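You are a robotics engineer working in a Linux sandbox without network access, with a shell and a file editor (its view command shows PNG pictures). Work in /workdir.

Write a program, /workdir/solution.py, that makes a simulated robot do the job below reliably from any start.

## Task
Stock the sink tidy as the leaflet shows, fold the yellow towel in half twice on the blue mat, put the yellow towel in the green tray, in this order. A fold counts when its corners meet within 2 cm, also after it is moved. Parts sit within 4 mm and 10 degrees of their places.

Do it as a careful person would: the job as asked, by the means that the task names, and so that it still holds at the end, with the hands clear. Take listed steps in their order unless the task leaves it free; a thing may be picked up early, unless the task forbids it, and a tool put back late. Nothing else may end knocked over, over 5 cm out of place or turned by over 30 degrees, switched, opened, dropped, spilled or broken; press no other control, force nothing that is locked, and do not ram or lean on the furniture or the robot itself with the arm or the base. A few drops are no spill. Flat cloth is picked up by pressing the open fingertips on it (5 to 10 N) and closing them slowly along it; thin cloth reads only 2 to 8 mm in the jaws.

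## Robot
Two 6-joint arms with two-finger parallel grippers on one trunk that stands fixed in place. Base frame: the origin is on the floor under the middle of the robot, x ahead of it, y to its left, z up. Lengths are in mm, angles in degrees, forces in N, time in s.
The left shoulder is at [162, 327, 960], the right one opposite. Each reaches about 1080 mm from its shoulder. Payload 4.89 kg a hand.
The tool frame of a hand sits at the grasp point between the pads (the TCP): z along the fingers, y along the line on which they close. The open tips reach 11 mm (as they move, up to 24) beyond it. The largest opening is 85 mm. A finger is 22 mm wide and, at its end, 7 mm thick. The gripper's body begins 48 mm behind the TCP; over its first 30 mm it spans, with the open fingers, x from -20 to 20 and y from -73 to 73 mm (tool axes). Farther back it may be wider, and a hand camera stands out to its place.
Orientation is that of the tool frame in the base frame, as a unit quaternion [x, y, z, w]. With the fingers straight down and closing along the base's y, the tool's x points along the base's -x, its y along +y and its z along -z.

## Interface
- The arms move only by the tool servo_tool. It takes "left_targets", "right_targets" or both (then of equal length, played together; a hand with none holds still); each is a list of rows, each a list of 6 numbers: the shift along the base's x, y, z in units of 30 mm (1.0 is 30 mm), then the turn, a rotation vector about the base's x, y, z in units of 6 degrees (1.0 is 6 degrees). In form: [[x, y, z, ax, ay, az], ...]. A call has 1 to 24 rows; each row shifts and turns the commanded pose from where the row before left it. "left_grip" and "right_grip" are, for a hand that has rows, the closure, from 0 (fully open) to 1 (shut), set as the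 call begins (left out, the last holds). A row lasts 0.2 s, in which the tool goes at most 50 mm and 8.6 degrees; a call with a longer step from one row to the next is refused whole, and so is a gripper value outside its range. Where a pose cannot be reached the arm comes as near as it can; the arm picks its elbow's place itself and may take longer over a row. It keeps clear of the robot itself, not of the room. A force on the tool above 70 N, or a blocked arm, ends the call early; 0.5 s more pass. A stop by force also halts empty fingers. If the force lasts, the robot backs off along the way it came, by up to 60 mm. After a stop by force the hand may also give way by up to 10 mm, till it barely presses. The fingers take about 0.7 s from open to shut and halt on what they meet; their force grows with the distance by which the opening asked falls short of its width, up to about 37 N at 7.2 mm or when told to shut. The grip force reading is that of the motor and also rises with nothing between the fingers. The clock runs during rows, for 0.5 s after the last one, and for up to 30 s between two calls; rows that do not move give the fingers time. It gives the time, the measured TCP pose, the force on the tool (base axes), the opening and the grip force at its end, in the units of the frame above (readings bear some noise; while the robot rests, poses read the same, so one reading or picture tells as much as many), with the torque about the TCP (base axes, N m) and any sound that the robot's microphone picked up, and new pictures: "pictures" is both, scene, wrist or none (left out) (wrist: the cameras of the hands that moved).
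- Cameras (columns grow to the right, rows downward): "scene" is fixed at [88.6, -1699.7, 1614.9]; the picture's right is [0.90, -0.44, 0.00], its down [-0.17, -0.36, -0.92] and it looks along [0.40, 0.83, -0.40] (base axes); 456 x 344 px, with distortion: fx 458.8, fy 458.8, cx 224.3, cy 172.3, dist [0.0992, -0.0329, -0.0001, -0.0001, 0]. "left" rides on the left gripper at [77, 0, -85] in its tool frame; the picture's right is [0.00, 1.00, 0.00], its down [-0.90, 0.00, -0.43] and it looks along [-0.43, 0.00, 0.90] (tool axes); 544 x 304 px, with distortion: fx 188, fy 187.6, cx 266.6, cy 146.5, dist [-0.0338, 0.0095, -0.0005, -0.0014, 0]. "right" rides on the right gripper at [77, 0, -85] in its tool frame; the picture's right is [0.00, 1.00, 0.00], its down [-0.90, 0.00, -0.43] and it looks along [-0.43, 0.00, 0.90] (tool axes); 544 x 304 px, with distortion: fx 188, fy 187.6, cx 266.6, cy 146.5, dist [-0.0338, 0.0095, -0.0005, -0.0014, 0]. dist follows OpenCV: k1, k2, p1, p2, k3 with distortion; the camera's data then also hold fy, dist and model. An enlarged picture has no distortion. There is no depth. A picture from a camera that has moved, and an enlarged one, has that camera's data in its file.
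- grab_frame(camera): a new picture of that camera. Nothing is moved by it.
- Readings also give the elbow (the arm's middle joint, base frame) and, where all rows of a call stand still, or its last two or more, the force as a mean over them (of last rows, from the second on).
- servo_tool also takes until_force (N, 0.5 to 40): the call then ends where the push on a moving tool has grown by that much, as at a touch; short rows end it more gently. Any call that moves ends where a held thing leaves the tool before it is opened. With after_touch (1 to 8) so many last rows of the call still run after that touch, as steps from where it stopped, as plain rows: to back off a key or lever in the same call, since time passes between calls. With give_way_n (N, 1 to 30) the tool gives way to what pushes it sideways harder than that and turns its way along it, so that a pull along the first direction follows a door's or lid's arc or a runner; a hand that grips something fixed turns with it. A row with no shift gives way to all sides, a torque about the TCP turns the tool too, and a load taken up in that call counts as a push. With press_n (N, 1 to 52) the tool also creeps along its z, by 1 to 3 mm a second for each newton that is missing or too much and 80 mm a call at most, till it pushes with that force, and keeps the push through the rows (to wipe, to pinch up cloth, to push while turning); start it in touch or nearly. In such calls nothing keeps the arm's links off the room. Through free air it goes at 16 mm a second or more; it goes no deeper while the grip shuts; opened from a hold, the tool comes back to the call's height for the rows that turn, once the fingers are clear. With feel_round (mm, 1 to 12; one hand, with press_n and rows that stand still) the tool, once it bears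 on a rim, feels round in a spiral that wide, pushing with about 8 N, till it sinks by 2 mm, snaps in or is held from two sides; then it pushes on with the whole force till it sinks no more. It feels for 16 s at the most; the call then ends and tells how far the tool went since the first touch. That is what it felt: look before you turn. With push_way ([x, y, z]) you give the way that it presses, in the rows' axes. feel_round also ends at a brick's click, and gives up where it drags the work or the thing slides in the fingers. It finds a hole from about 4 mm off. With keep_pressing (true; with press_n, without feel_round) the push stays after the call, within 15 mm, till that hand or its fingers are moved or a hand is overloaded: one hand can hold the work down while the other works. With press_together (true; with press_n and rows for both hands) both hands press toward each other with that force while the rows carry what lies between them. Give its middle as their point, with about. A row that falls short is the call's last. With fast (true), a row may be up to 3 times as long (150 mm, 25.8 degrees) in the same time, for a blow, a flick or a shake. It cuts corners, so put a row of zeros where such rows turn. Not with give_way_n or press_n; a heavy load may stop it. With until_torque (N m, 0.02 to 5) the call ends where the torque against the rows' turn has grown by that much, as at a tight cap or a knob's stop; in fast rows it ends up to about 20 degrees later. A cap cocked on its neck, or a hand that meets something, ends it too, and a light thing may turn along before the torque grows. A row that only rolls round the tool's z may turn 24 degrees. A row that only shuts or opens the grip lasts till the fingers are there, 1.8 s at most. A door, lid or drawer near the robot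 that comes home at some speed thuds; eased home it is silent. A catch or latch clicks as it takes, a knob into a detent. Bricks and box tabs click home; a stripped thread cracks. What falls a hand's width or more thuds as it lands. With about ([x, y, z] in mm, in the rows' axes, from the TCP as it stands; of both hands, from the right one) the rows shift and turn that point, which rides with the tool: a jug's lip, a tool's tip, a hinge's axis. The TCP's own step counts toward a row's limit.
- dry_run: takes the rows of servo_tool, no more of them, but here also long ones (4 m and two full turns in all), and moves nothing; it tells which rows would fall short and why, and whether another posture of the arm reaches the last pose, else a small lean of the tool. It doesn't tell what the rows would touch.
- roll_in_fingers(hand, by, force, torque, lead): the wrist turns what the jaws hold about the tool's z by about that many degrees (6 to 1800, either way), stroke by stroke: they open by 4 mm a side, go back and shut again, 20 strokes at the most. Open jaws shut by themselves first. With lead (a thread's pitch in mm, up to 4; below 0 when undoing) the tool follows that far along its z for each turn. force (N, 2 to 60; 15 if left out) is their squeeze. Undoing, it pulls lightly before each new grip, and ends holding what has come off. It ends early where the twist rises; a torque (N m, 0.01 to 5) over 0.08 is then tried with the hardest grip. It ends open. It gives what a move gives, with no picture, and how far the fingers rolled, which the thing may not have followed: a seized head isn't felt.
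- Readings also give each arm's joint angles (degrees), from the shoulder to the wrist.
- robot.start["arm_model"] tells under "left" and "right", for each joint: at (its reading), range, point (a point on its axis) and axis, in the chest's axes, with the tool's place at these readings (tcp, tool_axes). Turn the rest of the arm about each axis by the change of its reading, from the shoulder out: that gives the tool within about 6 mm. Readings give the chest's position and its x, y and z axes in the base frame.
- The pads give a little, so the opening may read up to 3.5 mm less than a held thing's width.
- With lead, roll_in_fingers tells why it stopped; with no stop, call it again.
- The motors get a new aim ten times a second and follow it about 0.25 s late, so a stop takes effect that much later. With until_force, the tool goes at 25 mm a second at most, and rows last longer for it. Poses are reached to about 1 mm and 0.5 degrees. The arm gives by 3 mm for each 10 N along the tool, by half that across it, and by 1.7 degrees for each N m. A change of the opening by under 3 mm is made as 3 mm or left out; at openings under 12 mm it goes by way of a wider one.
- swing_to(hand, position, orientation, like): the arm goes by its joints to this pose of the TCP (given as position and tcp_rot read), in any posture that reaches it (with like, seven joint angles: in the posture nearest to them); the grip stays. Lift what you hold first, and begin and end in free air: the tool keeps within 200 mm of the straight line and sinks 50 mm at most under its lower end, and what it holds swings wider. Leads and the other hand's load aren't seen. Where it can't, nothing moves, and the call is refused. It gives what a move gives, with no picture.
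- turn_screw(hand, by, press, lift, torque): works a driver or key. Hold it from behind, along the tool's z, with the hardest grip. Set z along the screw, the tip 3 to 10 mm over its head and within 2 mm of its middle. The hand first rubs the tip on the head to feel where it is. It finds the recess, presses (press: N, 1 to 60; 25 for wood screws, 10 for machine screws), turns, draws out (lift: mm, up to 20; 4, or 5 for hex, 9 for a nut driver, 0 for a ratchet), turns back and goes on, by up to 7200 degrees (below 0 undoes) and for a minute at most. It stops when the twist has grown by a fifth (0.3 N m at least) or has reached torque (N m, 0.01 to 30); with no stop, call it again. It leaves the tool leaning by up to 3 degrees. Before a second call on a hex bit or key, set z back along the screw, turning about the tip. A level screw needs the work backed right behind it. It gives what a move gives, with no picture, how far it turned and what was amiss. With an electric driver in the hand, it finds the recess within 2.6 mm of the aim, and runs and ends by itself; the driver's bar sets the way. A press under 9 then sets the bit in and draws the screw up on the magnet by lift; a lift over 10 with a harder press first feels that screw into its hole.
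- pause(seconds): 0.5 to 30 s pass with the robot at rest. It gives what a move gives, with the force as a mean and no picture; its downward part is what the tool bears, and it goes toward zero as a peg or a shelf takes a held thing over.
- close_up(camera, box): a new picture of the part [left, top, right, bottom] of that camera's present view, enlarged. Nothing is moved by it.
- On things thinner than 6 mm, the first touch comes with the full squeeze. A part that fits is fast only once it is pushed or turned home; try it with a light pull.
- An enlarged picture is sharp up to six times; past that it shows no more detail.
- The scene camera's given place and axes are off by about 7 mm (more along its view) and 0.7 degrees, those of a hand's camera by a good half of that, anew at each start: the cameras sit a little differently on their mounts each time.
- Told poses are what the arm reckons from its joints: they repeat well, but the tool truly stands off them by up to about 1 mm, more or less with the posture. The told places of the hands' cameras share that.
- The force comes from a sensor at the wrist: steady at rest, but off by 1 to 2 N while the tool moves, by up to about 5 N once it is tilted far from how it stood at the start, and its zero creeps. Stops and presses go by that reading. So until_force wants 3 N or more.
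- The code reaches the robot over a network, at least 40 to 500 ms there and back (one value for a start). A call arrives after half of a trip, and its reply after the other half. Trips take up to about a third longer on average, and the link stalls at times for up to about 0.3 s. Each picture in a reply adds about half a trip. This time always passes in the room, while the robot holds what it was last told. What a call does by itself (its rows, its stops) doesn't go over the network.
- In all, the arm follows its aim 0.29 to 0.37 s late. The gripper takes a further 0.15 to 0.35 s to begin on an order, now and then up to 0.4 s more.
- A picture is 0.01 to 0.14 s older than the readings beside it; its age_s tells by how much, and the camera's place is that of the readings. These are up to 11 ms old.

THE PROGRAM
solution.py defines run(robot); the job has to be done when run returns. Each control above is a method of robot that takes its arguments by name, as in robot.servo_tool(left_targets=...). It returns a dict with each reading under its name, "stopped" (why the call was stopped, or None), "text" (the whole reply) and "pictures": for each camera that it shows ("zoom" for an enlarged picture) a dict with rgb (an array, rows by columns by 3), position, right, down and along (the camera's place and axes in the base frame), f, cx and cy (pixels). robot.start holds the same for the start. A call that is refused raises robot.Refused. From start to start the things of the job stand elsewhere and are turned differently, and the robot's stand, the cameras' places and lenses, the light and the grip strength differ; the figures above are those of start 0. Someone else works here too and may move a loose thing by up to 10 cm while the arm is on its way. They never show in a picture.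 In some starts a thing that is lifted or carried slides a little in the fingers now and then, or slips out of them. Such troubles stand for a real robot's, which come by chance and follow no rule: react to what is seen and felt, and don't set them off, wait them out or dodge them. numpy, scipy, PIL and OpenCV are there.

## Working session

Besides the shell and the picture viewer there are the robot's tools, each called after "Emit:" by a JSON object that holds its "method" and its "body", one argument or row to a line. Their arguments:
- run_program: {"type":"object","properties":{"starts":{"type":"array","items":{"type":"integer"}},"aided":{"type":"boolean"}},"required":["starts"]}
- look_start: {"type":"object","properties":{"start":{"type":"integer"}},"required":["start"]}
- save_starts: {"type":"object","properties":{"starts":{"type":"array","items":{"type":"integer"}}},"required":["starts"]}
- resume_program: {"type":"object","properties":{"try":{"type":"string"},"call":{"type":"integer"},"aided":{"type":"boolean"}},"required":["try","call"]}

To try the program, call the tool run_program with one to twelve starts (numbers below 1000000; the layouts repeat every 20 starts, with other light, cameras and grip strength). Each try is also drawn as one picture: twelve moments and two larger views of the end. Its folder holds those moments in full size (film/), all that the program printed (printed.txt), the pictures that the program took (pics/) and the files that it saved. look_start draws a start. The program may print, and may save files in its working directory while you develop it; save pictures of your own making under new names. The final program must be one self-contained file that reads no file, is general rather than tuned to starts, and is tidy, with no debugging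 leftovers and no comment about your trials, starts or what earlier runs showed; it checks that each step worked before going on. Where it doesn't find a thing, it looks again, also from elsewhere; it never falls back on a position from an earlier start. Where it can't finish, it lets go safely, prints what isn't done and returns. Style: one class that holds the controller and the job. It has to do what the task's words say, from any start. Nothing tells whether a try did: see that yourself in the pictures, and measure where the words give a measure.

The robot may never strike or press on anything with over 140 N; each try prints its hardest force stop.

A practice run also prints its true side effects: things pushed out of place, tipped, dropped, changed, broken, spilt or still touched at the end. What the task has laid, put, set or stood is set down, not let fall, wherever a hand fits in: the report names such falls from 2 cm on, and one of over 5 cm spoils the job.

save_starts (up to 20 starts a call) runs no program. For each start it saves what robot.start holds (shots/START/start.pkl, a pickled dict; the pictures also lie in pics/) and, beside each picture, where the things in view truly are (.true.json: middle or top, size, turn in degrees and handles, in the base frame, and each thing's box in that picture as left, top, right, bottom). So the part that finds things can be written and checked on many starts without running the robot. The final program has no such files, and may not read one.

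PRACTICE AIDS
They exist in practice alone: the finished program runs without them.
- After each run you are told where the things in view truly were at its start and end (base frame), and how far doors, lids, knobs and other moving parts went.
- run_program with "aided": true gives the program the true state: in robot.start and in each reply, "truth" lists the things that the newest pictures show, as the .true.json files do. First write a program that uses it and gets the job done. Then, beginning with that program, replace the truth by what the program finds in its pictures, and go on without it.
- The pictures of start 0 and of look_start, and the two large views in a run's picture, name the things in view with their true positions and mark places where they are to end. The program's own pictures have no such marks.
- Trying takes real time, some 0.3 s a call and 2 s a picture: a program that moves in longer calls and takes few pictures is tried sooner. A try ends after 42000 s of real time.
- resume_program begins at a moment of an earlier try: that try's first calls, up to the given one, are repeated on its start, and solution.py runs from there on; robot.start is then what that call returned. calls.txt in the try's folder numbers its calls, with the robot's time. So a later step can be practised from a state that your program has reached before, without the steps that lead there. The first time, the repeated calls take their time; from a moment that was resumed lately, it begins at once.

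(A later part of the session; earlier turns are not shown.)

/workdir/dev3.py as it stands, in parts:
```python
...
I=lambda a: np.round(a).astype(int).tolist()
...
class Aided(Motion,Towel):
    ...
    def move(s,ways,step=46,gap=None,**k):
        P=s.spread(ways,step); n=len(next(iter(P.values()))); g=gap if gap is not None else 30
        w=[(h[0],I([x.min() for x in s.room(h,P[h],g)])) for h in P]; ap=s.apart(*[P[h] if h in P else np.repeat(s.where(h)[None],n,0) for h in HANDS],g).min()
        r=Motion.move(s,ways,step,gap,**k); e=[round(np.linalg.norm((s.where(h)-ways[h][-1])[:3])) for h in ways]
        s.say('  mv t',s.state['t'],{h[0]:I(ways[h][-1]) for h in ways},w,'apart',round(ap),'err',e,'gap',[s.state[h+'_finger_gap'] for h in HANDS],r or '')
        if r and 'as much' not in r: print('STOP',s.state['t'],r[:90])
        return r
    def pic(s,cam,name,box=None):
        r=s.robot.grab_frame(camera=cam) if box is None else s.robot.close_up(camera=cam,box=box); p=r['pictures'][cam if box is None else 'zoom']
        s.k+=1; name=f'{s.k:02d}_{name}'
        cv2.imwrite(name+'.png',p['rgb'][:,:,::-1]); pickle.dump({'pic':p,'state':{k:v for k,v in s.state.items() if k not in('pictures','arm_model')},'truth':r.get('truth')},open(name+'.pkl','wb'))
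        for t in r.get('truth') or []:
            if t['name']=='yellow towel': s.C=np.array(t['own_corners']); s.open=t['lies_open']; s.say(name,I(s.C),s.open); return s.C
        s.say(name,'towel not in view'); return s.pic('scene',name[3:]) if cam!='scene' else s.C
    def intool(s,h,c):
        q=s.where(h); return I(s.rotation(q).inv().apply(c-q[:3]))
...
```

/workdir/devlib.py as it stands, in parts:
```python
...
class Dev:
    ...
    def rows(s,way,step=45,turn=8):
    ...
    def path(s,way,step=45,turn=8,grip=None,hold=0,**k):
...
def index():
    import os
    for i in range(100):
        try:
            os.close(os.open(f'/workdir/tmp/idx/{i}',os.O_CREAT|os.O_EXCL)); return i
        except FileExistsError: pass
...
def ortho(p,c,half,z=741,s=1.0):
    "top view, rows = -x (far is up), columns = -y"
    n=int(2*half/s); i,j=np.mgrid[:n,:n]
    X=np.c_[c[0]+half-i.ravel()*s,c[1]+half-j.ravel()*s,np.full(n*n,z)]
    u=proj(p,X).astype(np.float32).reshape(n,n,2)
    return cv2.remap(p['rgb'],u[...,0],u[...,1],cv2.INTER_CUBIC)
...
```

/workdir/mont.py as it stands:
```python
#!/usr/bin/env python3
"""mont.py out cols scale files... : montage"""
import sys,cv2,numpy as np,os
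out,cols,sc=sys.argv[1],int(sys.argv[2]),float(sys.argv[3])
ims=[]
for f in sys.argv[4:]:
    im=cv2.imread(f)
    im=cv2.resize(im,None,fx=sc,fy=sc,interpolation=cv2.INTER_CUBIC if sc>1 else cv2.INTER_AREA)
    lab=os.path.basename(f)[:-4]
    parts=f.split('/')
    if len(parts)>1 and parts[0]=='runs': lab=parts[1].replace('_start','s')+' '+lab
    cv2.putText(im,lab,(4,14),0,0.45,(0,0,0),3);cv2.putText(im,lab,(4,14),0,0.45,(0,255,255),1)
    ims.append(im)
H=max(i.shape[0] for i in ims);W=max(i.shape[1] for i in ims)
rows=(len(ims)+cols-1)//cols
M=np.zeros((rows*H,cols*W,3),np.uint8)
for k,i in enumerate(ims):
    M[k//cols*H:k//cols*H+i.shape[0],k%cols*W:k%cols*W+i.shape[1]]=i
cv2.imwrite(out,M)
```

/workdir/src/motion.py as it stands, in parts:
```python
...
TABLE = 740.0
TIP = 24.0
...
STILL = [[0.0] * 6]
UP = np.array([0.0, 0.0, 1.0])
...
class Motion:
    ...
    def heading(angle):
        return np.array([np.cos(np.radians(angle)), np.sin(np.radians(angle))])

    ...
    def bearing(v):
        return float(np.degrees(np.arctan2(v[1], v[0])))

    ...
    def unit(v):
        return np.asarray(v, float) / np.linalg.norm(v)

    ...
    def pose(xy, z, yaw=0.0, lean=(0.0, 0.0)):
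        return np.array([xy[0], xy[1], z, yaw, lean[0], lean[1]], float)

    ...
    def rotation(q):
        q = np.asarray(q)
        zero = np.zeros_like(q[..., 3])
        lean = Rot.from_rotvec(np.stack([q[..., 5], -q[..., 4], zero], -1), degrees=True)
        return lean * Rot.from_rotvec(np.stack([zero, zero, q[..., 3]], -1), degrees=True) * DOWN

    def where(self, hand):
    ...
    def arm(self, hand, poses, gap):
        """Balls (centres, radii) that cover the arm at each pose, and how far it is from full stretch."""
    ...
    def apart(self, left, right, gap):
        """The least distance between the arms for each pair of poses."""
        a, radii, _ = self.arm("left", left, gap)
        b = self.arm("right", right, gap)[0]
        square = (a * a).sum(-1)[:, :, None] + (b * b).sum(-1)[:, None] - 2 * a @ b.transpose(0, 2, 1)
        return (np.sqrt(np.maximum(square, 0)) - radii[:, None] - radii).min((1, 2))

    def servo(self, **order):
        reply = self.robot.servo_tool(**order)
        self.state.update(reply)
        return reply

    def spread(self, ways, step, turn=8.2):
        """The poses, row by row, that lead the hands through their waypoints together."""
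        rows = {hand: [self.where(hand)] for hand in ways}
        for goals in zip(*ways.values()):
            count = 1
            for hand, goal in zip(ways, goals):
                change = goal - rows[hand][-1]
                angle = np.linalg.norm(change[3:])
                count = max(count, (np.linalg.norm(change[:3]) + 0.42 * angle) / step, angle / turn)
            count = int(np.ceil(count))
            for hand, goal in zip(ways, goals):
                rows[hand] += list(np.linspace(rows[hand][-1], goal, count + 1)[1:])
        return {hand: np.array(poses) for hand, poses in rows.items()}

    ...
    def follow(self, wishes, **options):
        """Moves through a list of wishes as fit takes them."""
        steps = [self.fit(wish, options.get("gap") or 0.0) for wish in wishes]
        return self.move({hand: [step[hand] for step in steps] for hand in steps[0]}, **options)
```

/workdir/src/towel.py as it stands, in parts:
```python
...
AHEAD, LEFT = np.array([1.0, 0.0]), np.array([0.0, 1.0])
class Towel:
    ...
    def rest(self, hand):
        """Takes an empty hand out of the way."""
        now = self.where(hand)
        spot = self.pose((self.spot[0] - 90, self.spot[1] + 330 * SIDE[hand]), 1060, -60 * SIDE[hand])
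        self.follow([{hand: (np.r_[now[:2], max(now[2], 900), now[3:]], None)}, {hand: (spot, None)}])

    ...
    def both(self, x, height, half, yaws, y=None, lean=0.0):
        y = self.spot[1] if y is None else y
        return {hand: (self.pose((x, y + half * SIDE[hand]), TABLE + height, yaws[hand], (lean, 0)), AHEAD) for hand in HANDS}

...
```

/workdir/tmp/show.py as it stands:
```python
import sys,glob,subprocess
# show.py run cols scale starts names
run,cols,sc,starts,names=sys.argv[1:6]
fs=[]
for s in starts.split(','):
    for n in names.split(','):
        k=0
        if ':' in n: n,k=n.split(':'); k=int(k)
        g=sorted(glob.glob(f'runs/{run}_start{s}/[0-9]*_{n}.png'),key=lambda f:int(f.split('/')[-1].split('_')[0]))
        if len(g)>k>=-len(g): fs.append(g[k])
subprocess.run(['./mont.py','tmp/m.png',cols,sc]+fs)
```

```bash
cd /workdir; python3 - <<'E'
import re
s=open('src/motion.py').read()
old=s[s.index("            count = 1\n"):s.index("            for hand, goal in zip(ways, goals):\n                rows[hand] +=")]
new='''            count = 1.0
            for hand, goal in zip(ways, goals):
                fine = np.linspace(rows[hand][-1], goal, 9)
                rots = self.rotation(fine)
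                shifts = np.linalg.norm(np.diff(fine[:, :3] - TIP * rots.apply(UP), axis=0), axis=1)
                angles = np.degrees((rots[1:] * rots[:-1].inv()).magnitude())
                count = max(count, 8 * shifts.max() / step, 8 * angles.max() / turn)
            count = int(np.ceil(count))
'''
open('src/motion.py','w').write(s.replace(old,new))
E
cat > dev4.py <<'E'
from dev3 import *
class Bench(Aided):
    def squeeze(s,poses,op=40,force=8,shift=None,tag='',pics=False):
        "poses: hand -> pose of the tips' middle on the mat"
        up=lambda dz:{h:[q+[0,0,dz,0,0,0]] for h,q in poses.items()}
        s.move({h:up(60)[h]+up(22)[h] for h in poses},gap=op,rest=1)
        s.move(up(0),step=10)
        s.servo(press_n=force,**{h+'_targets':STILL*3 for h in poses})
        z0=[round(s.where(h)[2]-TABLE,1) for h in poses]
        if pics:
            for h in poses: s.pic(h,tag+'on'+h[0],[190,150,344,260])
        n=int(op/4); o={h+'_grip':1 for h in poses}
        for h in poses: o[h+'_targets']=[[*(np.array(shift[h])/30/n),0,0,0,0]]*n if shift and h in shift else STILL*2
        t=s.state['t']; s.servo(press_n=force,**o)
        print(tag,'z',z0,'dt',round(s.state['t']-t,1),[(s.state[h+'_finger_gap'],s.state[h+'_grasp_force']) for h in poses],end=' ')
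        s.move({h:[s.where(h)+[0,0,5,0,0,0]] for h in poses},gap=0,rest=2)
        print([(s.state[h+'_finger_gap']) for h in poses])
    def low(s,xy,yaw,pitch=0,roll=(0,0)):
        a=s.heading(yaw); p=np.radians(pitch)
        return s.pose(xy,TABLE+5+11*abs(np.sin(p)),yaw,a*pitch+roll)
    def view(s,xy,name,h=240):
        s.rest('left'); s.follow([{'right':(s.pose(xy,TABLE+h,0,(-12,0)),AHEAD)}],gap=85,rest=1); return s.pic('right',name)
    def errs(s,tag):
        c=s.C; sp=max(np.linalg.norm(u-v) for u in c for v in c); print(tag,I(c-[0,0,740]),'spread',round(sp),s.open,'t',s.state['t'])
E
python3 - <<'E'
import sys; sys.path[:0]=['/workdir/src']
from motion import *
m=Motion(); m.blocks={}
for x0,y in ((575,-10),(630,-72),(636,-134),(636,-300),(636,20)):
  print(x0,y)
  for ry in (0,10,20):
   for pr in (-15,0,15):
    print('  right lean',pr,ry,[int(m.apart(m.pose((x0+13,y),745,0,(p,0))[None],m.pose((x0+183,y),745,0,(pr,ry))[None],45)[0]) for p in (0,8,16,24)],[int(m.arm('left',m.pose((x0+13,y),745,0,(p,0)),45)[2][0]) for p in (0,16)],int(m.arm('right',m.pose((x0+183,y),745,0,(pr,ry)),45)[2][0]))
E
```

```text
575 -10
  right lean -15 0 [49, 79, 98, 113] [247, 302] 51
  right lean 0 0 [-14, 17, 51, 77] [247, 302] 116
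  right lean 15 0 [-40, -33, -12, 13] [247, 302] 174
  right lean -15 10 [61, 81, 99, 114] [247, 302] 74
  right lean 0 10 [13, 37, 64, 78] [247, 302] 139
  right lean 15 10 [-7, 2, 15, 33] [247, 302] 197
  right lean -15 20 [67, 85, 102, 116] [247, 302] 95
  right lean 0 20 [39, 54, 68, 82] [247, 302] 160
  right lean 15 20 [16, 29, 39, 50] [247, 302] 216
630 -72
  right lean -15 0 [44, 79, 98, 80] [164, 218] 28
  right lean 0 0 [-23, 9, 45, 76] [164, 218] 96
  right lean 15 0 [-49, -44, -22, 5] [164, 218] 157
  right lean -15 10 [55, 81, 99, 105] [164, 218] 47
  right lean 0 10 [2, 28, 56, 78] [164, 218] 115
  right lean 15 10 [-15, -9, 4, 24] [164, 218] 176
  right lean -15 20 [67, 85, 102, 116] [164, 218] 63
  right lean 0 20 [36, 54, 68, 82] [164, 218] 131
  right lean 15 20 [16, 27, 35, 47] [164, 218] 191
636 -134
  right lean -15 0 [41, 77, 96, 78] [117, 169] 45
  right lean 0 0 [-29, 5, 41, 72] [117, 169] 115
  right lean 15 0 [-57, -53, -28, 0] [117, 169] 178
  right lean -15 10 [50, 81, 99, 97] [117, 169] 60
  right lean 0 10 [-5, 21, 51, 78] [117, 169] 130
  right lean 15 10 [-22, -19, -4, 16] [117, 169] 194
  right lean -15 20 [67, 85, 102, 111] [117, 169] 73
  right lean 0 20 [27, 46, 68, 82] [117, 169] 144
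  right lean 15 20 [15, 18, 26, 39] [117, 169] 206
636 -300
  right lean -15 0 [37, 60, 70, 86] [-5, 39] 84
  right lean 0 0 [-36, 0, 36, 68] [-5, 39] 158
  right lean 15 0 [-69, -67, -36, -5] [-5, 39] 225
  right lean -15 10 [43, 79, 95, 93] [-5, 39] 90
  right lean 0 10 [-24, 7, 42, 72] [-5, 39] 164
  right lean 15 10 [-46, -45, -25, 1] [-5, 39] 232
  right lean -15 20 [58, 85, 101, 91] [-5, 39] 93
  right lean 0 20 [3, 28, 56, 82] [-5, 39] 167
  right lean 15 20 [-11, -10, 1, 20] [-5, 39] 235
636 20
  right lean -15 0 [49, 79, 98, 101] [215, 274] -16
  right lean 0 0 [-14, 17, 51, 77] [215, 274] 48
  right lean 15 0 [-40, -32, -11, 14] [215, 274] 106
  right lean -15 10 [61, 81, 99, 114] [215, 274] 6
  right lean 0 10 [14, 38, 64, 78] [215, 274] 71
  right lean 15 10 [-7, 3, 16, 34] [215, 274] 128
  right lean -15 20 [67, 85, 102, 116] [215, 274] 26
  right lean 0 20 [39, 54, 68, 82] [215, 274] 91
  right lean 15 20 [16, 29, 39, 50] [215, 274] 147
```

```bash
cd /workdir; cat >> dev4.py <<'E'
    def place1(s,back=(28,28),lean=15,H=9):
        c=s.pic('scene','s'); s.top=np.argsort(-c[:,2])[:2]; s.top=s.top[np.argsort(-c[s.top,1])]; s.low=3-s.top
        T=c[s.low,:2]; s.half=(s.where('left')[1]-s.where('right')[1])/2
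        e=s.unit(T[0]-T[1]); n=np.array([e[1],-e[0]]); m=T.mean(0)
        f=lambda dx,z,l:{h:(s.pose(m+e*s.half*SIDE[h]+n*(dx+back[i]),TABLE+z,s.YAWS[h]+s.bearing(n),n*l),n) for i,h in enumerate(HANDS)}
        s.follow([f(165,185,5),f(90,110,lean),f(18,35,lean),f(0,H,lean)],step=22)
        s.servo(**{h+'_targets':STILL*2 for h in HANDS},**{h+'_grip':1-36/85 for h in HANDS})
        s.move({h:[s.where(h)+[0,0,25,0,0,0],s.where(h)+[0,0,70,0,0,0]] for h in HANDS},step=16)
        c=s.view(m+n*120,'fold1'); print('FOLD1',I(c[s.top]-c[s.low]),s.open)
    def frame(s):
        c=s.C; a,b=c[s.low[0],:2],c[s.low[1],:2]; e=s.unit(a-b); n=np.array([e[1],-e[0]]); short=(c[s.top,:2]-c[s.low,:2]).mean(0)@n
        return (a+b)/2,e,n,short,193+short/2
    def crease2(s,op=44,force=10,pitch=16,near=5,far=14):
        m,e,n,short,depth=s.frame(); yaw=s.bearing(n)
        P={'left':s.low_(m+n*(near+11*np.cos(np.radians(pitch))),yaw,pitch),'right':s.low_(m+n*(depth-far),yaw,0)}
        s.move({'right':[P['right']+[0,0,110,0,0,0]]},gap=op)
        s.squeeze(P,op,force,tag='F2',pics=True)
        q={h:s.where(h) for h in HANDS}; s.q2=q; s.e,s.nn=e,n
        f=lambda d,z,l=0:{h:[np.r_[q[h][:2]+e*d,TABLE+z,q[h][3],q[h][4:]+e*l]] for h in HANDS}; s.f=f
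        s.move(f(0,60),step=15); s.pic('left','up_l'); s.pic('right','up_r')
        s.move(f(0,150),step=20,rest=2); s.pic('left','hang_l'); s.pic('scene','s'); s.errs('hang')
    def lay2(s,lean=30):
        f=s.f; W=[f(70,150),f(68,135),f(40,118,5),f(-15,75,lean/2),f(-80,28,lean),f(-100,14,lean)]
        s.move({h:[w[h][0] for w in W] for h in HANDS},step=20)
        s.servo(**{h+'_targets':STILL*2 for h in HANDS},**{h+'_grip':1-24/85 for h in HANDS})
        s.move({h:[s.where(h)+[*(-s.e*15),28,0,0,0],s.where(h)+[*(-s.e*25),80,0,0,0]] for h in HANDS},step=16)
        s.view(s.q2['right'][:2]-s.nn*50,'fold2',200); s.errs('FOLD2')
E
sed -i 's/def low(s,xy/def low_(s,xy/' dev4.py
cat > solution.py <<'E'
import sys; sys.path.insert(0,'/workdir')
from dev4 import *
def run(robot):
    d=Bench(robot,3); d.spot=np.array([575,-10.]); d.state.update(robot.pause(seconds=0.5))
    d.place1()
    d.crease2()
    d.lay2()
E
```

```text
(no output)
```

Emit:
{"method": "resume_program", "body": {
  "try": "011_start3",
  "call": 26,
  "aided": true
}}

```text
start 3: the program ran to its end; ended at 116 s after 28 calls; force stops 0; side effects: none; picture: runs/016_start3/film.png
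truly, at the start (base frame, mm): white sink tidy middle [442.0, -69.0, 762.0], turned 0.0 degrees; small dish soap bottle middle [350.0, 58.0, 808.0], turned 0.0 degrees; wooden palm brush middle [350.0, -20.0, 775.0], turned 180.0 degrees; black sink stopper middle [350.0, -94.0, 760.0], turned 180.0 degrees; blue scouring block middle [350.0, -156.0, 765.0], turned 0.0 degrees; pink soap bar middle [350.0, -211.0, 764.0], turned 0.0 degrees; yellow towel middle [728.0, -13.0, 760.0], its own corners [[655.0, -66.0, 743.0], [645.0, 98.0, 742.0], [733.0, 63.0, 767.0], [812.0, -109.0, 741.0]], 25% lying open; blue mat top [715.0, 10.0, 740.0], turned 0.0 degrees; linen tray top [1021.0, 18.0, 744.0], turned 26.0 degrees; sink tidy leaflet middle [452.0, 335.0, 873.0], turned 8.0 degrees; small brown tray middle [392.0, -70.0, 746.0], turned 0.0 degrees
truly, at the end (base frame, mm): white sink tidy middle [442.0, -69.0, 762.0], turned 0.0 degrees; small dish soap bottle middle [350.0, 58.0, 808.0], turned 0.0 degrees; wooden palm brush middle [350.0, -20.0, 775.0], turned 180.0 degrees; black sink stopper middle [350.0, -94.0, 760.0], turned 180.0 degrees; blue scouring block middle [350.0, -156.0, 765.0], turned 0.0 degrees; pink soap bar middle [350.0, -211.0, 764.0], turned 0.0 degrees; yellow towel middle [732.0, -27.0, 755.0], its own corners [[718.0, -90.0, 741.0], [700.0, 93.0, 741.0], [696.0, 78.0, 743.0], [715.0, -83.0, 742.0]], 24% lying open; blue mat top [715.0, 10.0, 740.0], turned 0.0 degrees; linen tray top [1021.0, 18.0, 744.0], turned 26.0 degrees; sink tidy leaflet middle [452.0, 335.0, 873.0], turned 8.0 degrees; green tray middle [1021.0, 18.0, 754.0], turned 26.0 degrees; small brown tray middle [392.0, -70.0, 746.0], turned 0.0 degrees; pizza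 box leaflet middle [920.0, 368.0, 873.0], turned 0.0 degrees
FOLD1 [[17, -10, 2], [6, 6, 8]] 0.5
F2 z [np.float64(2.4), np.float64(-0.2)] dt 7.5 [(0.4, 2.5), (2.8, 13.1)] [0.0, 2.8]
STOP 94.8 stopped in row 3 (left hand): the held thing left the tool; the commanded pose is now the 
hang [[707, -130, 1], [699, 92, 1], [691, 83, 2], [707, -119, 9]] spread 222 0.23 t 98.7
FOLD2 [[718, -90, 1], [700, 93, 1], [696, 78, 3], [715, -83, 2]] spread 184 0.24 t 115.1
```

```bash
cd /workdir; ls runs/016_start3; python3 tmp/show.py 016 3 1 3 fold1,F2onleft,F2onright,up_l,up_r,fold2
```

```text
01_s.pkl
01_s.png
02_fold1.pkl
02_fold1.png
03_F2onl.pkl
03_F2onl.png
04_F2onr.pkl
04_F2onr.png
05_up_l.pkl
05_up_l.png
06_up_r.pkl
06_up_r.png
07_hang_l.pkl
07_hang_l.png
08_s.pkl
08_s.png
09_fold2.pkl
09_fold2.png
calls.txt
film
film.png
log.txt
pics
printed.txt
solution.py
```

View /workdir/tmp/m.png

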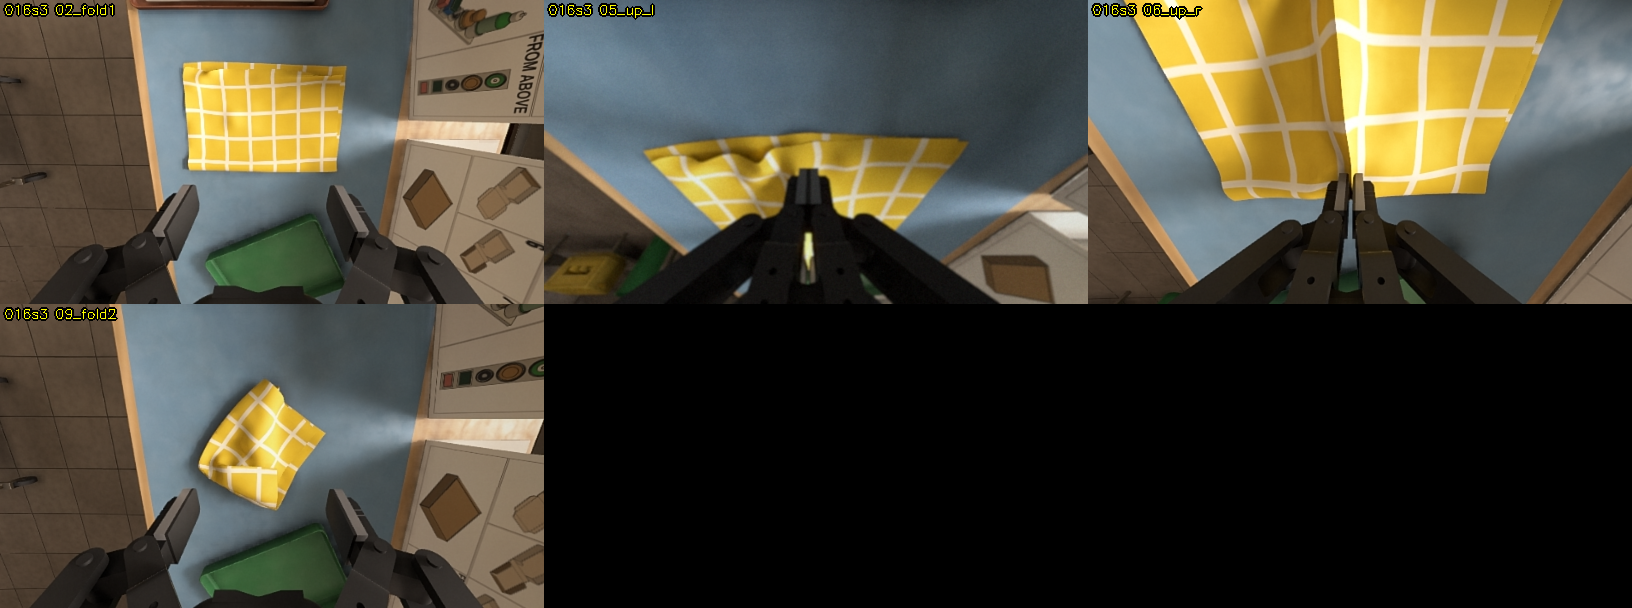

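```bash
cd /workdir; python3 tmp/show.py 016 3 1 3 F2onl,F2onr,hang_l; cat runs/016_start3/log.txt | cut -c1-200; cut -c1-200 runs/016_start3/calls.txt | sed -n 36,48p
```

```text
01_s [[576, -157, 741], [574, 136, 741], [790, 140, 940], [768, -125, 946]] 0.56
  mv t 63.4 {'l': [602, 113, 749, -90, -17, 0], 'r': [604, -134, 749, 90, 15, 0]} [('l', [-21, 97]), ('r', [51, 97])] apart 157 err [1, 0] gap [2.4, 1.5] 
  mv t 67.5 {'l': [603, 113, 819, -90, -17, 0], 'r': [604, -134, 819, 90, 15, 0]} [('l', [-22, 217]), ('r', [51, 305])] apart 179 err [0, 1] gap [36.4, 36.4] 
  mv t 70.5 {'l': [485, 320, 1060, -60, 0, 0]} [('l', [13, 193])] apart 180 err [1] gap [36.4, 36.4] 
  mv t 74.3 {'r': [695, -10, 980, 0, -12, 0]} [('r', [63, 61])] apart 310 err [1] gap [36.4, 85.3] 
02_fold1 [[573, -158, 741], [576, 137, 741], [593, 127, 743], [579, -152, 749]] 0.5
  mv t 77.4 {'r': [759, -12, 855, -1, 0, 0]} [('r', [159, 61])] apart 309 err [1] gap [36.4, 44.4] 
  mv t 80.9 {'l': [590, -11, 770, -1, 16, 0], 'r': [759, -12, 767, -1, 0, 0]} [('l', [9, 295]), ('r', [82, 101])] apart 50 err [1, 0] gap [44.4, 44.4] 
  mv t 82.5 {'l': [590, -11, 748, -1, 16, 0], 'r': [759, -12, 745, -1, 0, 0]} [('l', [7, 299]), ('r', [60, 115])] apart 50 err [1, 1] gap [44.4, 44.4] 
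03_F2onl [[573, -158, 741], [576, 137, 741], [583, 125, 743], [579, -152, 749]] 0.5
04_F2onr [[573, -158, 741], [576, 137, 741], [583, 125, 743], [579, -152, 749]] 0.5
  mv t 93.4 {'l': [594, -11, 749, 0, 16, 0], 'r': [760, -12, 747, -1, 0, 0]} [('l', [4, 299]), ('r', [57, 117])] apart 48 err [5, 5] gap [0.0, 2.8] 
  mv t 94.8 {'l': [594, -11, 800, 0, 16, 0], 'r': [760, -13, 800, -1, 0, 0]} [('l', [4, 294]), ('r', [57, 111])] apart 48 err [22, 22] gap [0.0, 2.8] stopped in row 3 (left hand): the held thing left 
05_up_l [[601, -160, 741], [591, 128, 741], [587, 116, 742], [606, -150, 750]] 0.46
06_up_r [[601, -160, 741], [591, 128, 741], [587, 116, 742], [606, -150, 750]] 0.46
  mv t 98.7 {'l': [594, -11, 890, 0, 16, 0], 'r': [760, -13, 890, -1, 0, 0]} [('l', [20, 274]), ('r', [93, 92])] apart 48 err [0, 0] gap [0.0, 2.8] 
07_hang_l [[707, -130, 741], [699, 92, 741], [691, 83, 742], [707, -119, 749]] 0.23
08_s [[707, -130, 741], [699, 92, 741], [691, 83, 742], [707, -119, 749]] 0.23
  mv t 104.7 {'l': [592, -111, 754, 0, 16, 30], 'r': [758, -113, 754, -1, 0, 30]} [('l', [-1, 120]), ('r', [41, 55])] apart 30 err [0, 0] gap [0.0, 2.4] 
  mv t 109.1 {'l': [593, -135, 834, 0, 17, 30], 'r': [758, -137, 834, -1, 0, 30]} [('l', [-2, 91]), ('r', [41, 207])] apart 32 err [0, 1] gap [23.9, 23.7] 
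  mv t 112.8 {'l': [485, 320, 1060, -60, 0, 0]} [('l', [40, 78])] apart 22 err [1] gap [23.9, 23.7] 
  mv t 115.1 {'r': [710, -12, 940, 0, -12, 0]} [('r', [113, 66])] apart 326 err [0] gap [23.9, 84.8] 
09_fold2 [[718, -90, 741], [700, 93, 741], [696, 78, 743], [715, -83, 742]] 0.24
36 80.9 s servo_tool
37 82.5 s servo_tool
38 84.3 s servo_tool
39 84.7 s close_up
40 85.3 s close_up
41 91.8 s servo_tool
42 93.4 s servo_tool
43 94.8 s servo_tool
44 95.3 s grab_frame
45 95.9 s grab_frame
46 98.7 s servo_tool
47 99.1 s grab_frame
48 99.8 s grab_frame
```

View /workdir/tmp/m.png

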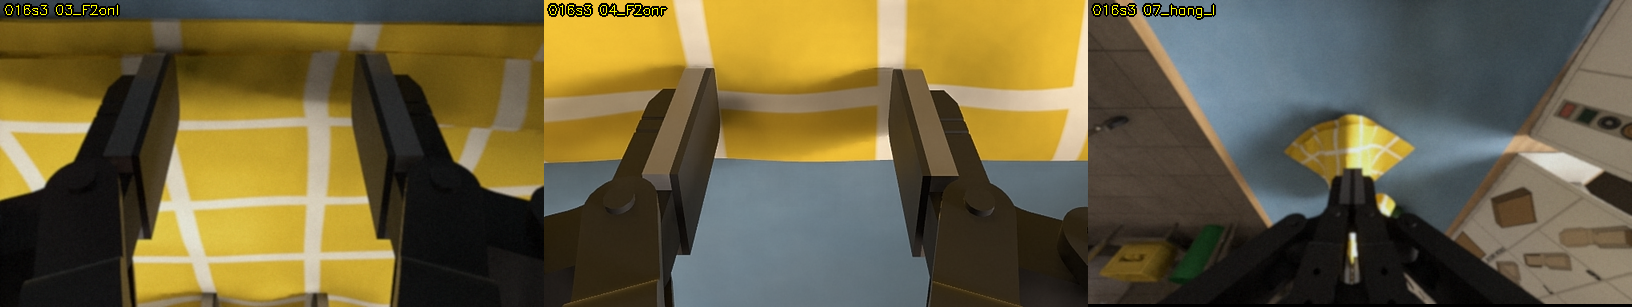

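```bash
cd /workdir; sed -n 32,35p runs/016_start3/calls.txt; cat >> dev4.py <<'E'
    def init1(s):
        s.spot=np.array([575,-10.]); s.state.update(s.robot.pause(seconds=0.5)); c=s.pic('scene','s'); s.top=np.array([2,3]); s.low=np.array([1,0])
    def probe(s,hand,P,op,force,tag,shift=None,h=55,back=True):
        c0=s.pic('scene','s').copy(); s.squeeze({hand:P},op,force,{hand:shift} if shift is not None else None,tag=tag)
        c1=s.pic('scene','s').copy(); q=s.where(hand); s.move({hand:[q+[0,0,h,0,0,0]]},step=15); c=s.pic(hand,tag)
        print('   closed',I((c1-c0)[:,:2]),'lifted',I((c-c0)[:,:2]),'gap',s.state[hand+'_finger_gap'])
        if back:
            s.move({hand:[q+[0,0,2,0,0,0]]},step=20); s.servo(**{hand+'_targets':STILL*3,hand+'_grip':1-op/85}); s.move({hand:[q+[0,0,50,0,0,0]]},step=20)
            c=s.pic(hand,tag+'b'); print('   after',I((c-c0)[:,:2]))
E
cat > solution.py <<'E'
import sys; sys.path.insert(0,'/workdir')
from dev4 import *
def run(robot):
    d=Bench(robot,3); d.init1(); m,e,n,short,depth=d.frame()
    d.probe('right',d.low_(m+n*(short+14),0),44,6,'T1')
E
```

```text
32 70.5 s servo_tool
33 74.3 s servo_tool
34 74.8 s grab_frame
35 77.4 s servo_tool
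```

Emit:
{"method": "resume_program", "body": {
  "try": "016_start3",
  "call": 34,
  "aided": true
}}

```text
start 3: the program ran to its end; ended at 98 s after 15 calls; force stops 0; side effects: none; picture: runs/017_start3/film.png
truly, at the start (base frame, mm): white sink tidy middle [442.0, -69.0, 762.0], turned 0.0 degrees; small dish soap bottle middle [350.0, 58.0, 808.0], turned 0.0 degrees; wooden palm brush middle [350.0, -20.0, 775.0], turned 180.0 degrees; black sink stopper middle [350.0, -94.0, 760.0], turned 180.0 degrees; blue scouring block middle [350.0, -156.0, 765.0], turned 0.0 degrees; pink soap bar middle [350.0, -211.0, 764.0], turned 0.0 degrees; yellow towel middle [728.0, -13.0, 760.0], its own corners [[655.0, -66.0, 743.0], [645.0, 98.0, 742.0], [733.0, 63.0, 767.0], [812.0, -109.0, 741.0]], 25% lying open; blue mat top [715.0, 10.0, 740.0], turned 0.0 degrees; linen tray top [1021.0, 18.0, 744.0], turned 26.0 degrees; sink tidy leaflet middle [452.0, 335.0, 873.0], turned 8.0 degrees; small brown tray middle [392.0, -70.0, 746.0], turned 0.0 degrees
truly, at the end (base frame, mm): white sink tidy middle [442.0, -69.0, 762.0], turned 0.0 degrees; small dish soap bottle middle [350.0, 58.0, 808.0], turned 0.0 degrees; wooden palm brush middle [350.0, -20.0, 775.0], turned 180.0 degrees; black sink stopper middle [350.0, -94.0, 760.0], turned 180.0 degrees; blue scouring block middle [350.0, -156.0, 765.0], turned 0.0 degrees; pink soap bar middle [350.0, -211.0, 764.0], turned 0.0 degrees; yellow towel middle [667.0, -13.0, 744.0], its own corners [[571.0, -153.0, 741.0], [573.0, 134.0, 741.0], [547.0, 95.0, 741.0], [568.0, -113.0, 749.0]], 50% lying open; blue mat top [715.0, 10.0, 740.0], turned 0.0 degrees; linen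 tray top [1021.0, 18.0, 744.0], turned 26.0 degrees; small brown tray middle [392.0, -70.0, 746.0], turned 0.0 degrees; sink tidy leaflet middle [452.0, 335.0, 873.0], turned 8.0 degrees; green tray middle [1021.0, 18.0, 754.0], turned 26.0 degrees
T1 z [np.float64(1.0)] dt 2.6 [(8.4, 40.2)] [8.4]
   closed [[-3, 8], [-4, -5], [-37, -34], [-7, 30]] lifted [[-3, 6], [-3, -3], [-46, -34], [-12, 40]] gap 2.0
   after [[-2, 5], [-3, -3], [-46, -32], [-11, 39]]
```

```bash
cd /workdir; python3 tmp/show.py 017 3 1 3 T1,T1b
```

```text
(no output)
```

View /workdir/tmp/m.png

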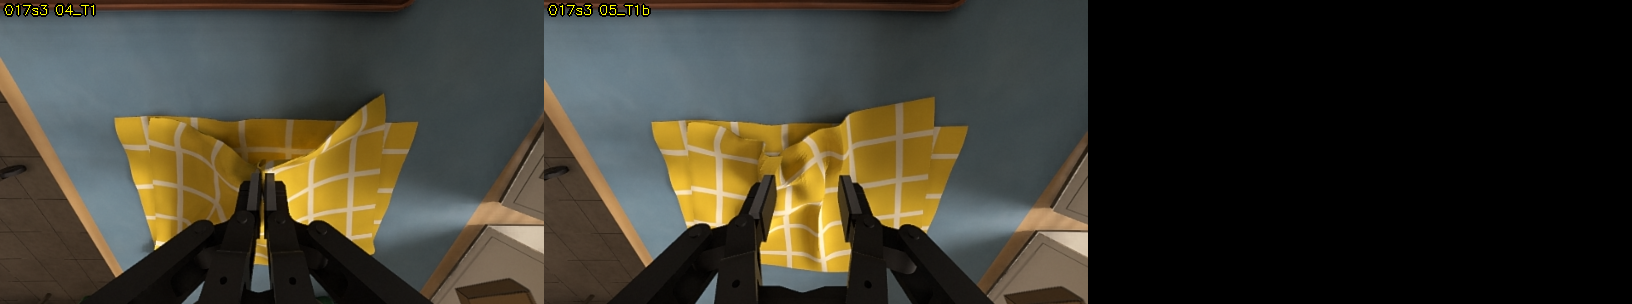

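```bash
cd /workdir
cat >> dev4.py <<'E'
    def edge(s,G,stages,force=6,tag='',pics=True):
        "G: hand->(outer finger's inner face point, inward, yaw); stages: [(gap, roll, which finger stays)]"
        op,roll,_=stages[0]; P={h:s.pose(p+u*op/2,TABLE+7,yaw,u*roll) for h,(p,u,yaw) in G.items()}
        up=lambda dz:{h:[q+[0,0,dz,0,0,0]] for h,q in P.items()}
        s.move({h:up(70)[h]+up(20)[h] for h in P},gap=op,rest=1); s.move(up(0),step=10)
        def show(t): print(tag,t,[(round(float(s.where(h)[2]-TABLE),1),s.state[h+'_finger_gap'],s.state[h+'_grasp_force'],round(s.state[h+'_ft_force'][2],1),round(float(np.cross(s.state[h+'_wrist_torque'],UP)[:2]@G[h][1]),2)) for h in P],round(s.state['t'],1))
        s.servo(press_n=force,**{h+'_targets':STILL*3 for h in P}); show('on')
        for g,r,stay in stages[1:]:
            n=max(2,int((op-g)/4)); o={}
            for h,(p,u,yaw) in G.items():
                turn=np.array([u[1],-u[0],0])*(r-roll); sh=np.r_[u*((op-max(g,3))/2*stay-TIP*np.radians(r-roll)),0]
                o[h+'_targets']=[[*(sh/30/n),*(turn/6/n)]]*n; o[h+'_grip']=1-g/85
            s.servo(press_n=force,**o); op,roll=g,r; show(g)
            if pics and g:
                for h in P: s.pic(h,f'{tag}{g}{h[0]}',[190,150,344,260])
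        s.move({h:[s.where(h)+[0,0,4,0,0,0]] for h in P},gap=0,rest=2); show('up')
    def pairs(s,G,tag):
        s.move({h:[s.where(h)+[*(G[h][1]*15),50,0,0,0]] for h in G},step=15); c=s.pic('scene','s')
        for h in G:
            i=HANDS.index(h); s.pic(h,tag+'L'+h[0],[170,110,364,250]); print('  ',h,s.state[h+'_finger_gap'],'bottom',s.intool(h,c[s.low[i]]),'top',s.intool(h,c[s.top[i]]))
E
cat > solution.py <<'E'
import sys; sys.path.insert(0,'/workdir')
from dev4 import *
def run(robot):
    d=Bench(robot,3); d.init1(); m,e,n,short,depth=d.frame(); c=d.C
    G={'left':(c[1,:2]+n*22+e*3,-e,0),'right':(c[0,:2]+n*17-e*3,e,0)}
    d.edge(G,[(44,5,0),(26,7,1),(0,13,0)],tag='E')
    d.pairs(G,'E')
E
```

```text
(no output)
```

Emit:
{"method": "resume_program", "body": {
  "try": "016_start3",
  "call": 34,
  "aided": true
}}

```text
start 3: the program ran to its end; ended at 95 s after 14 calls; force stops 0; side effects: kit towel is still touched; picture: runs/018_start3/film.png
truly, at the start (base frame, mm): white sink tidy middle [442.0, -69.0, 762.0], turned 0.0 degrees; small dish soap bottle middle [350.0, 58.0, 808.0], turned 0.0 degrees; wooden palm brush middle [350.0, -20.0, 775.0], turned 180.0 degrees; black sink stopper middle [350.0, -94.0, 760.0], turned 180.0 degrees; blue scouring block middle [350.0, -156.0, 765.0], turned 0.0 degrees; pink soap bar middle [350.0, -211.0, 764.0], turned 0.0 degrees; yellow towel middle [728.0, -13.0, 760.0], its own corners [[655.0, -66.0, 743.0], [645.0, 98.0, 742.0], [733.0, 63.0, 767.0], [812.0, -109.0, 741.0]], 25% lying open; blue mat top [715.0, 10.0, 740.0], turned 0.0 degrees; linen tray top [1021.0, 18.0, 744.0], turned 26.0 degrees; sink tidy leaflet middle [452.0, 335.0, 873.0], turned 8.0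 degrees; small brown tray middle [392.0, -70.0, 746.0], turned 0.0 degrees
truly, at the end (base frame, mm): white sink tidy middle [442.0, -69.0, 762.0], turned 0.0 degrees; small dish soap bottle middle [350.0, 58.0, 808.0], turned 0.0 degrees; wooden palm brush middle [350.0, -20.0, 775.0], turned 180.0 degrees; black sink stopper middle [350.0, -94.0, 760.0], turned 180.0 degrees; blue scouring block middle [350.0, -156.0, 765.0], turned 0.0 degrees; pink soap bar middle [350.0, -211.0, 764.0], turned 0.0 degrees; yellow towel middle [664.0, -10.0, 759.0], its own corners [[580.0, -113.0, 780.0], [577.0, 95.0, 794.0], [573.0, 97.0, 808.0], [579.0, -115.0, 797.0]], 43% lying open; blue mat top [715.0, 10.0, 740.0], turned 0.0 degrees; linen tray top [1021.0, 18.0, 744.0], turned 26.0 degrees; small brown tray middle [392.0, -70.0, 746.0], turned 0.0 degrees; sink tidy leaflet middle [452.0, 335.0, 873.0], turned 8.0 degrees; pizza box leaflet middle [920.0, 368.0, 873.0], turned 0.0 degrees; green tray middle [1021.0, 18.0, 754.0], turned 26.0 degrees
E on [(2.3, 44.4, 0.0, 0.4, -0.06), (1.1, 44.4, 0.0, 0.8, 0.05)] 83.6
E 26 [(2.8, 26.5, 0.4, 4.7, -0.04), (2.1, 25.2, 1.4, 6.5, 0.13)] 85.6
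E 0 [(1.9, 3.2, 42.5, 5.1, -0.07), (2.2, 2.8, 42.7, 4.7, -0.03)] 89.7
E up [(4.0, 3.2, 42.7, 0.0, -0.07), (4.5, 2.8, 42.9, -0.1, -0.1)] 91.4
   left 3.2 bottom [21, 1, 0] top [25, 0, -15]
   right 2.8 bottom [10, -2, 14] top [11, 0, -2]
```

```bash
cd /workdir; python3 tmp/show.py 018 2 1 3 E26l,E26r,ELl,ELr
```

```text
(no output)
```

View /workdir/tmp/m.png

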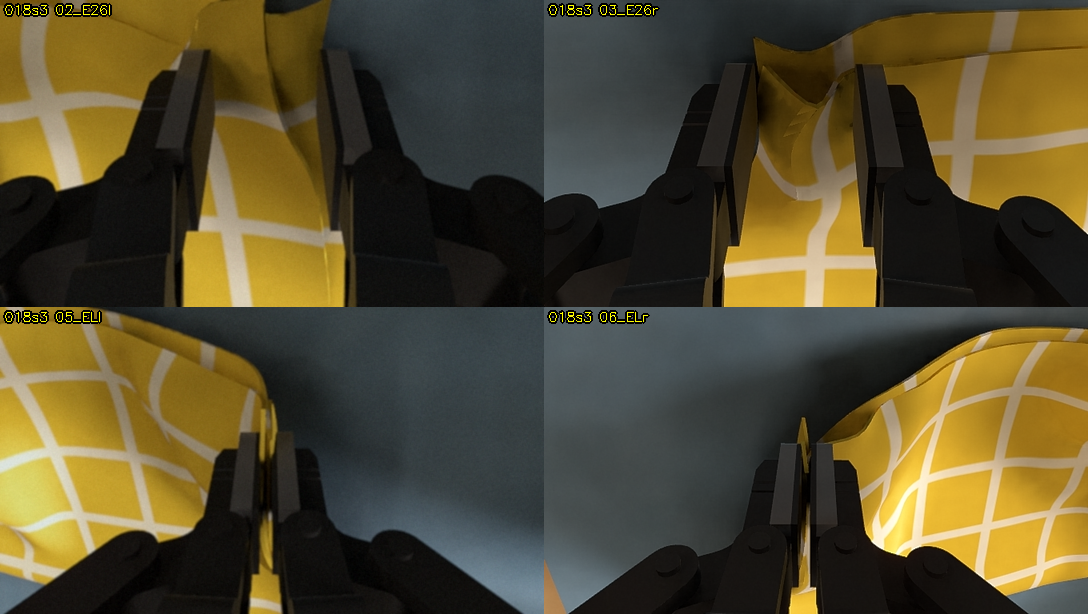

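```bash
cd /workdir
python3 - <<'E'
s=open('/workdir/dev4.py').read()
s=s.replace("P={h:s.pose(p+u*op/2,TABLE+7,yaw,u*roll)","P={h:s.pose(p+u*op/2,TABLE+4,yaw,u*roll)")
s+='''    def crease3(s,op=36,off=0):
        m,e,n,short,depth=s.frame(); yaw=s.bearing(n); s.e,s.nn=e,n
        s.move({'right':[s.pose(m+n*(depth+40)-e*120,TABLE+130,yaw)]},gap=44)
        s.edge({'left':(m-n*4+e*off,n,yaw-90)},[(op,5.5,0),(op-15,8,1),(0,14,0)],tag='H',pics=False)
        s.squeeze({'right':s.pose(m+n*(depth-11),TABLE+4,yaw)},40,6,tag='C')
        q={h:s.where(h) for h in HANDS}; s.q2=q
        s.f=f=lambda d,z,l=0:{h:[np.r_[q[h][:2]+e*d,TABLE+z,q[h][3],q[h][4:]+e*l]] for h in HANDS}
        s.move(f(0,70),step=15); s.pic('right','up_r')
        s.move(f(0,155),step=20,rest=2); s.pic('right','hang_r'); s.errs('hang')
'''
open('/workdir/dev4.py','w').write(s)
E
cat > solution.py <<'E'
import sys; sys.path.insert(0,'/workdir')
from dev4 import *
def run(robot):
    d=Bench(robot,3); d.init1(); d.crease3(); d.lay2()
E
```

```text
(no output)
```

Emit:
{"method": "resume_program", "body": {
  "try": "016_start3",
  "call": 34,
  "aided": true
}}

```text
start 3: the program ran to its end; ended at 127 s after 24 calls; force stops 0; side effects: none; picture: runs/019_start3/film.png
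truly, at the start (base frame, mm): white sink tidy middle [442.0, -69.0, 762.0], turned 0.0 degrees; small dish soap bottle middle [350.0, 58.0, 808.0], turned 0.0 degrees; wooden palm brush middle [350.0, -20.0, 775.0], turned 180.0 degrees; black sink stopper middle [350.0, -94.0, 760.0], turned 180.0 degrees; blue scouring block middle [350.0, -156.0, 765.0], turned 0.0 degrees; pink soap bar middle [350.0, -211.0, 764.0], turned 0.0 degrees; yellow towel middle [728.0, -13.0, 760.0], its own corners [[655.0, -66.0, 743.0], [645.0, 98.0, 742.0], [733.0, 63.0, 767.0], [812.0, -109.0, 741.0]], 25% lying open; blue mat top [715.0, 10.0, 740.0], turned 0.0 degrees; linen tray top [1021.0, 18.0, 744.0], turned 26.0 degrees; sink tidy leaflet middle [452.0, 335.0, 873.0], turned 8.0 degrees; small brown tray middle [392.0, -70.0, 746.0], turned 0.0 degrees
truly, at the end (base frame, mm): white sink tidy middle [442.0, -69.0, 762.0], turned 0.0 degrees; small dish soap bottle middle [350.0, 58.0, 808.0], turned 0.0 degrees; wooden palm brush middle [350.0, -20.0, 775.0], turned 180.0 degrees; black sink stopper middle [350.0, -94.0, 760.0], turned 180.0 degrees; blue scouring block middle [350.0, -156.0, 765.0], turned 0.0 degrees; pink soap bar middle [350.0, -211.0, 764.0], turned 0.0 degrees; yellow towel middle [682.0, -51.0, 748.0], its own corners [[590.0, -4.0, 741.0], [587.0, 35.0, 741.0], [579.0, 18.0, 741.0], [583.0, -16.0, 741.0]], 26% lying open; blue mat top [715.0, 10.0, 740.0], turned 0.0 degrees; linen tray top [1021.0, 18.0, 744.0], turned 26.0 degrees; sink tidy leaflet middle [452.0, 335.0, 873.0], turned 8.0 degrees; green tray middle [1021.0, 18.0, 754.0], turned 26.0 degrees; small brown tray middle [392.0, -70.0, 746.0], turned 0.0 degrees; pizza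 box leaflet middle [920.0, 368.0, 873.0], turned 0.0 degrees
H on [(0.8, 36.4, 1.2, 7.1, 0.21)] 86.0
H 21 [(2.0, 21.1, 1.6, 7.3, 0.22)] 87.6
H 0 [(5.3, 3.6, 43.5, 11.4, -0.05)] 90.7
H up [(7.7, 2.4, 42.8, 7.6, -0.03)] 92.4
C z [np.float64(0.8)] dt 6.3 [(3.2, 11.4)] [3.2]
hang [[599, -62, 23], [589, 2, 25], [574, 10, 51], [593, -72, 45]] spread 84 0.12 t 111.0
FOLD2 [[590, -4, 1], [587, 35, 1], [579, 18, 1], [583, -16, 1]] spread 51 0.26 t 126.3
```

```bash
cd /workdir; python3 tmp/show.py 019 3 1 3 up_r,hang_r,fold2; grep -o "apart [-0-9]*" runs/019_start3/log.txt | tr '\n' ' '
```

```text
apart 309 apart 118 apart 132 apart 162 apart 40 apart 31 apart 37 apart 32 apart 34 apart 24 apart 25 apart 25 apart 328 
```

View /workdir/tmp/m.png

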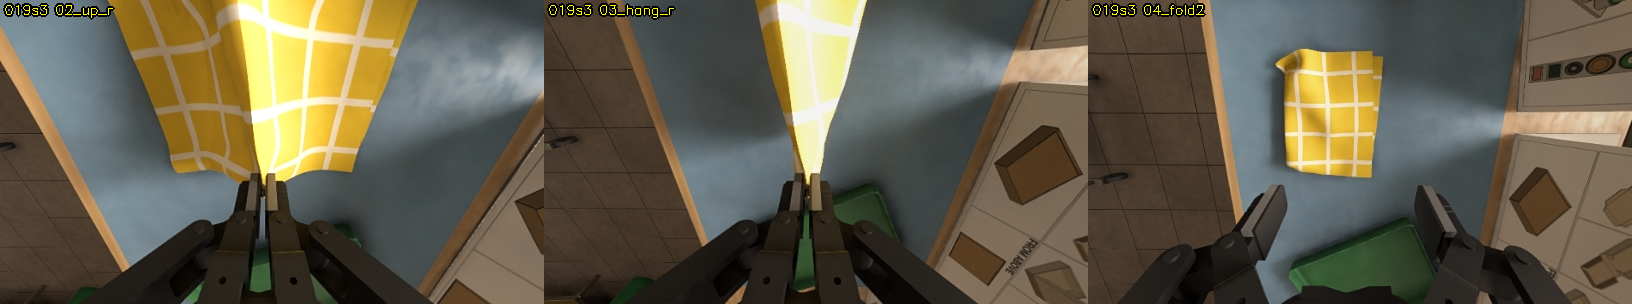

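```bash
cd /workdir; tail -2 runs/019_start3/calls.txt
cat >> dev4.py <<'E'
    def carry2(s,p,u,stages=((44,6,0),(26,8,1),(0,10,0)),H=165):
        yaw=s.bearing(u)-90; s.edge({'right':(p-u*4,u,yaw)},stages,tag='K',pics=False)
        q=s.where('right'); s.move({'right':[q+[*(u*25),60,0,0,0],s.pose(q[:2]+u*55,TABLE+H,yaw)]},step=20,rest=2); s.pic('scene','flag'); s.errs('flag')
        s.pic('left','flagl')
        c,ty=s.tray; w=s.heading(ty); w=w*np.sign(w@[1,1] if s.short else w[1]); y2=s.bearing(w)-90
        W=lambda d,z,l:{'right':(s.pose(c+w*d,TABLE+z,y2,w*l),w)}
        s.follow([W(30,H+15,30)],step=30,rest=2); s.pic('scene','over'); s.errs('over')
        s.follow([W(38,135,30),W(20,118,30),W(-20,75,30),W(-62,36,30),W(-72,22,30)],step=18)
        s.servo(right_targets=STILL*2,right_grip=1-24/85); q=s.where('right')
        s.move({'right':[q+[*(-w*12),28,0,0,0],q+[*(-w*25),90,0,0,0]]},step=16)
        s.follow([{'right':(s.pose(c-[40,30],TABLE+200,0),None)}],gap=85,rest=1); s.pic('right','end'); s.errs('END')
E
cat > solution.py <<'E'
import sys; sys.path.insert(0,'/workdir')
from dev4 import *
def run(robot):
    d=Bench(robot,3); d.init1(); d.move({'left':[d.pose((560,-60+300),900,-60,(0,-45))]})
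    d.carry2(np.array([685,-122.]),LEFT)
E
python3 - <<'E'
import pickle,cv2
from devlib import *
D=pickle.load(open('/workdir/runs/019_start3/04_fold2.pkl','rb')); o=ortho(D['pic'],(680,-50),130,745,0.5); 
m=(o[...,0].astype(int)-o[...,2]>40); j=np.nonzero(m[250])[0]; print(-50+130-j.max()*0.5,-50+130-j.min()*0.5)
E
```

```text
57 126.3 s servo_tool
58 126.8 s grab_frame
-131.0 27.5
```

```bash
cd /workdir; sed -i 's/685,-122\./685,-131./' solution.py; sed -i "s/d.move({'left':\[d.pose((560,-60+300),900,-60,(0,-45))\]})/d.move({'left':[d.pose((560,200),960,0,(10,-25))]})/" solution.py; cat solution.py
```

```text
import sys; sys.path.insert(0,'/workdir')
from dev4 import *
def run(robot):
    d=Bench(robot,3); d.init1(); d.move({'left':[d.pose((560,200),960,0,(10,-25))]})
    d.carry2(np.array([685,-131.]),LEFT)
```

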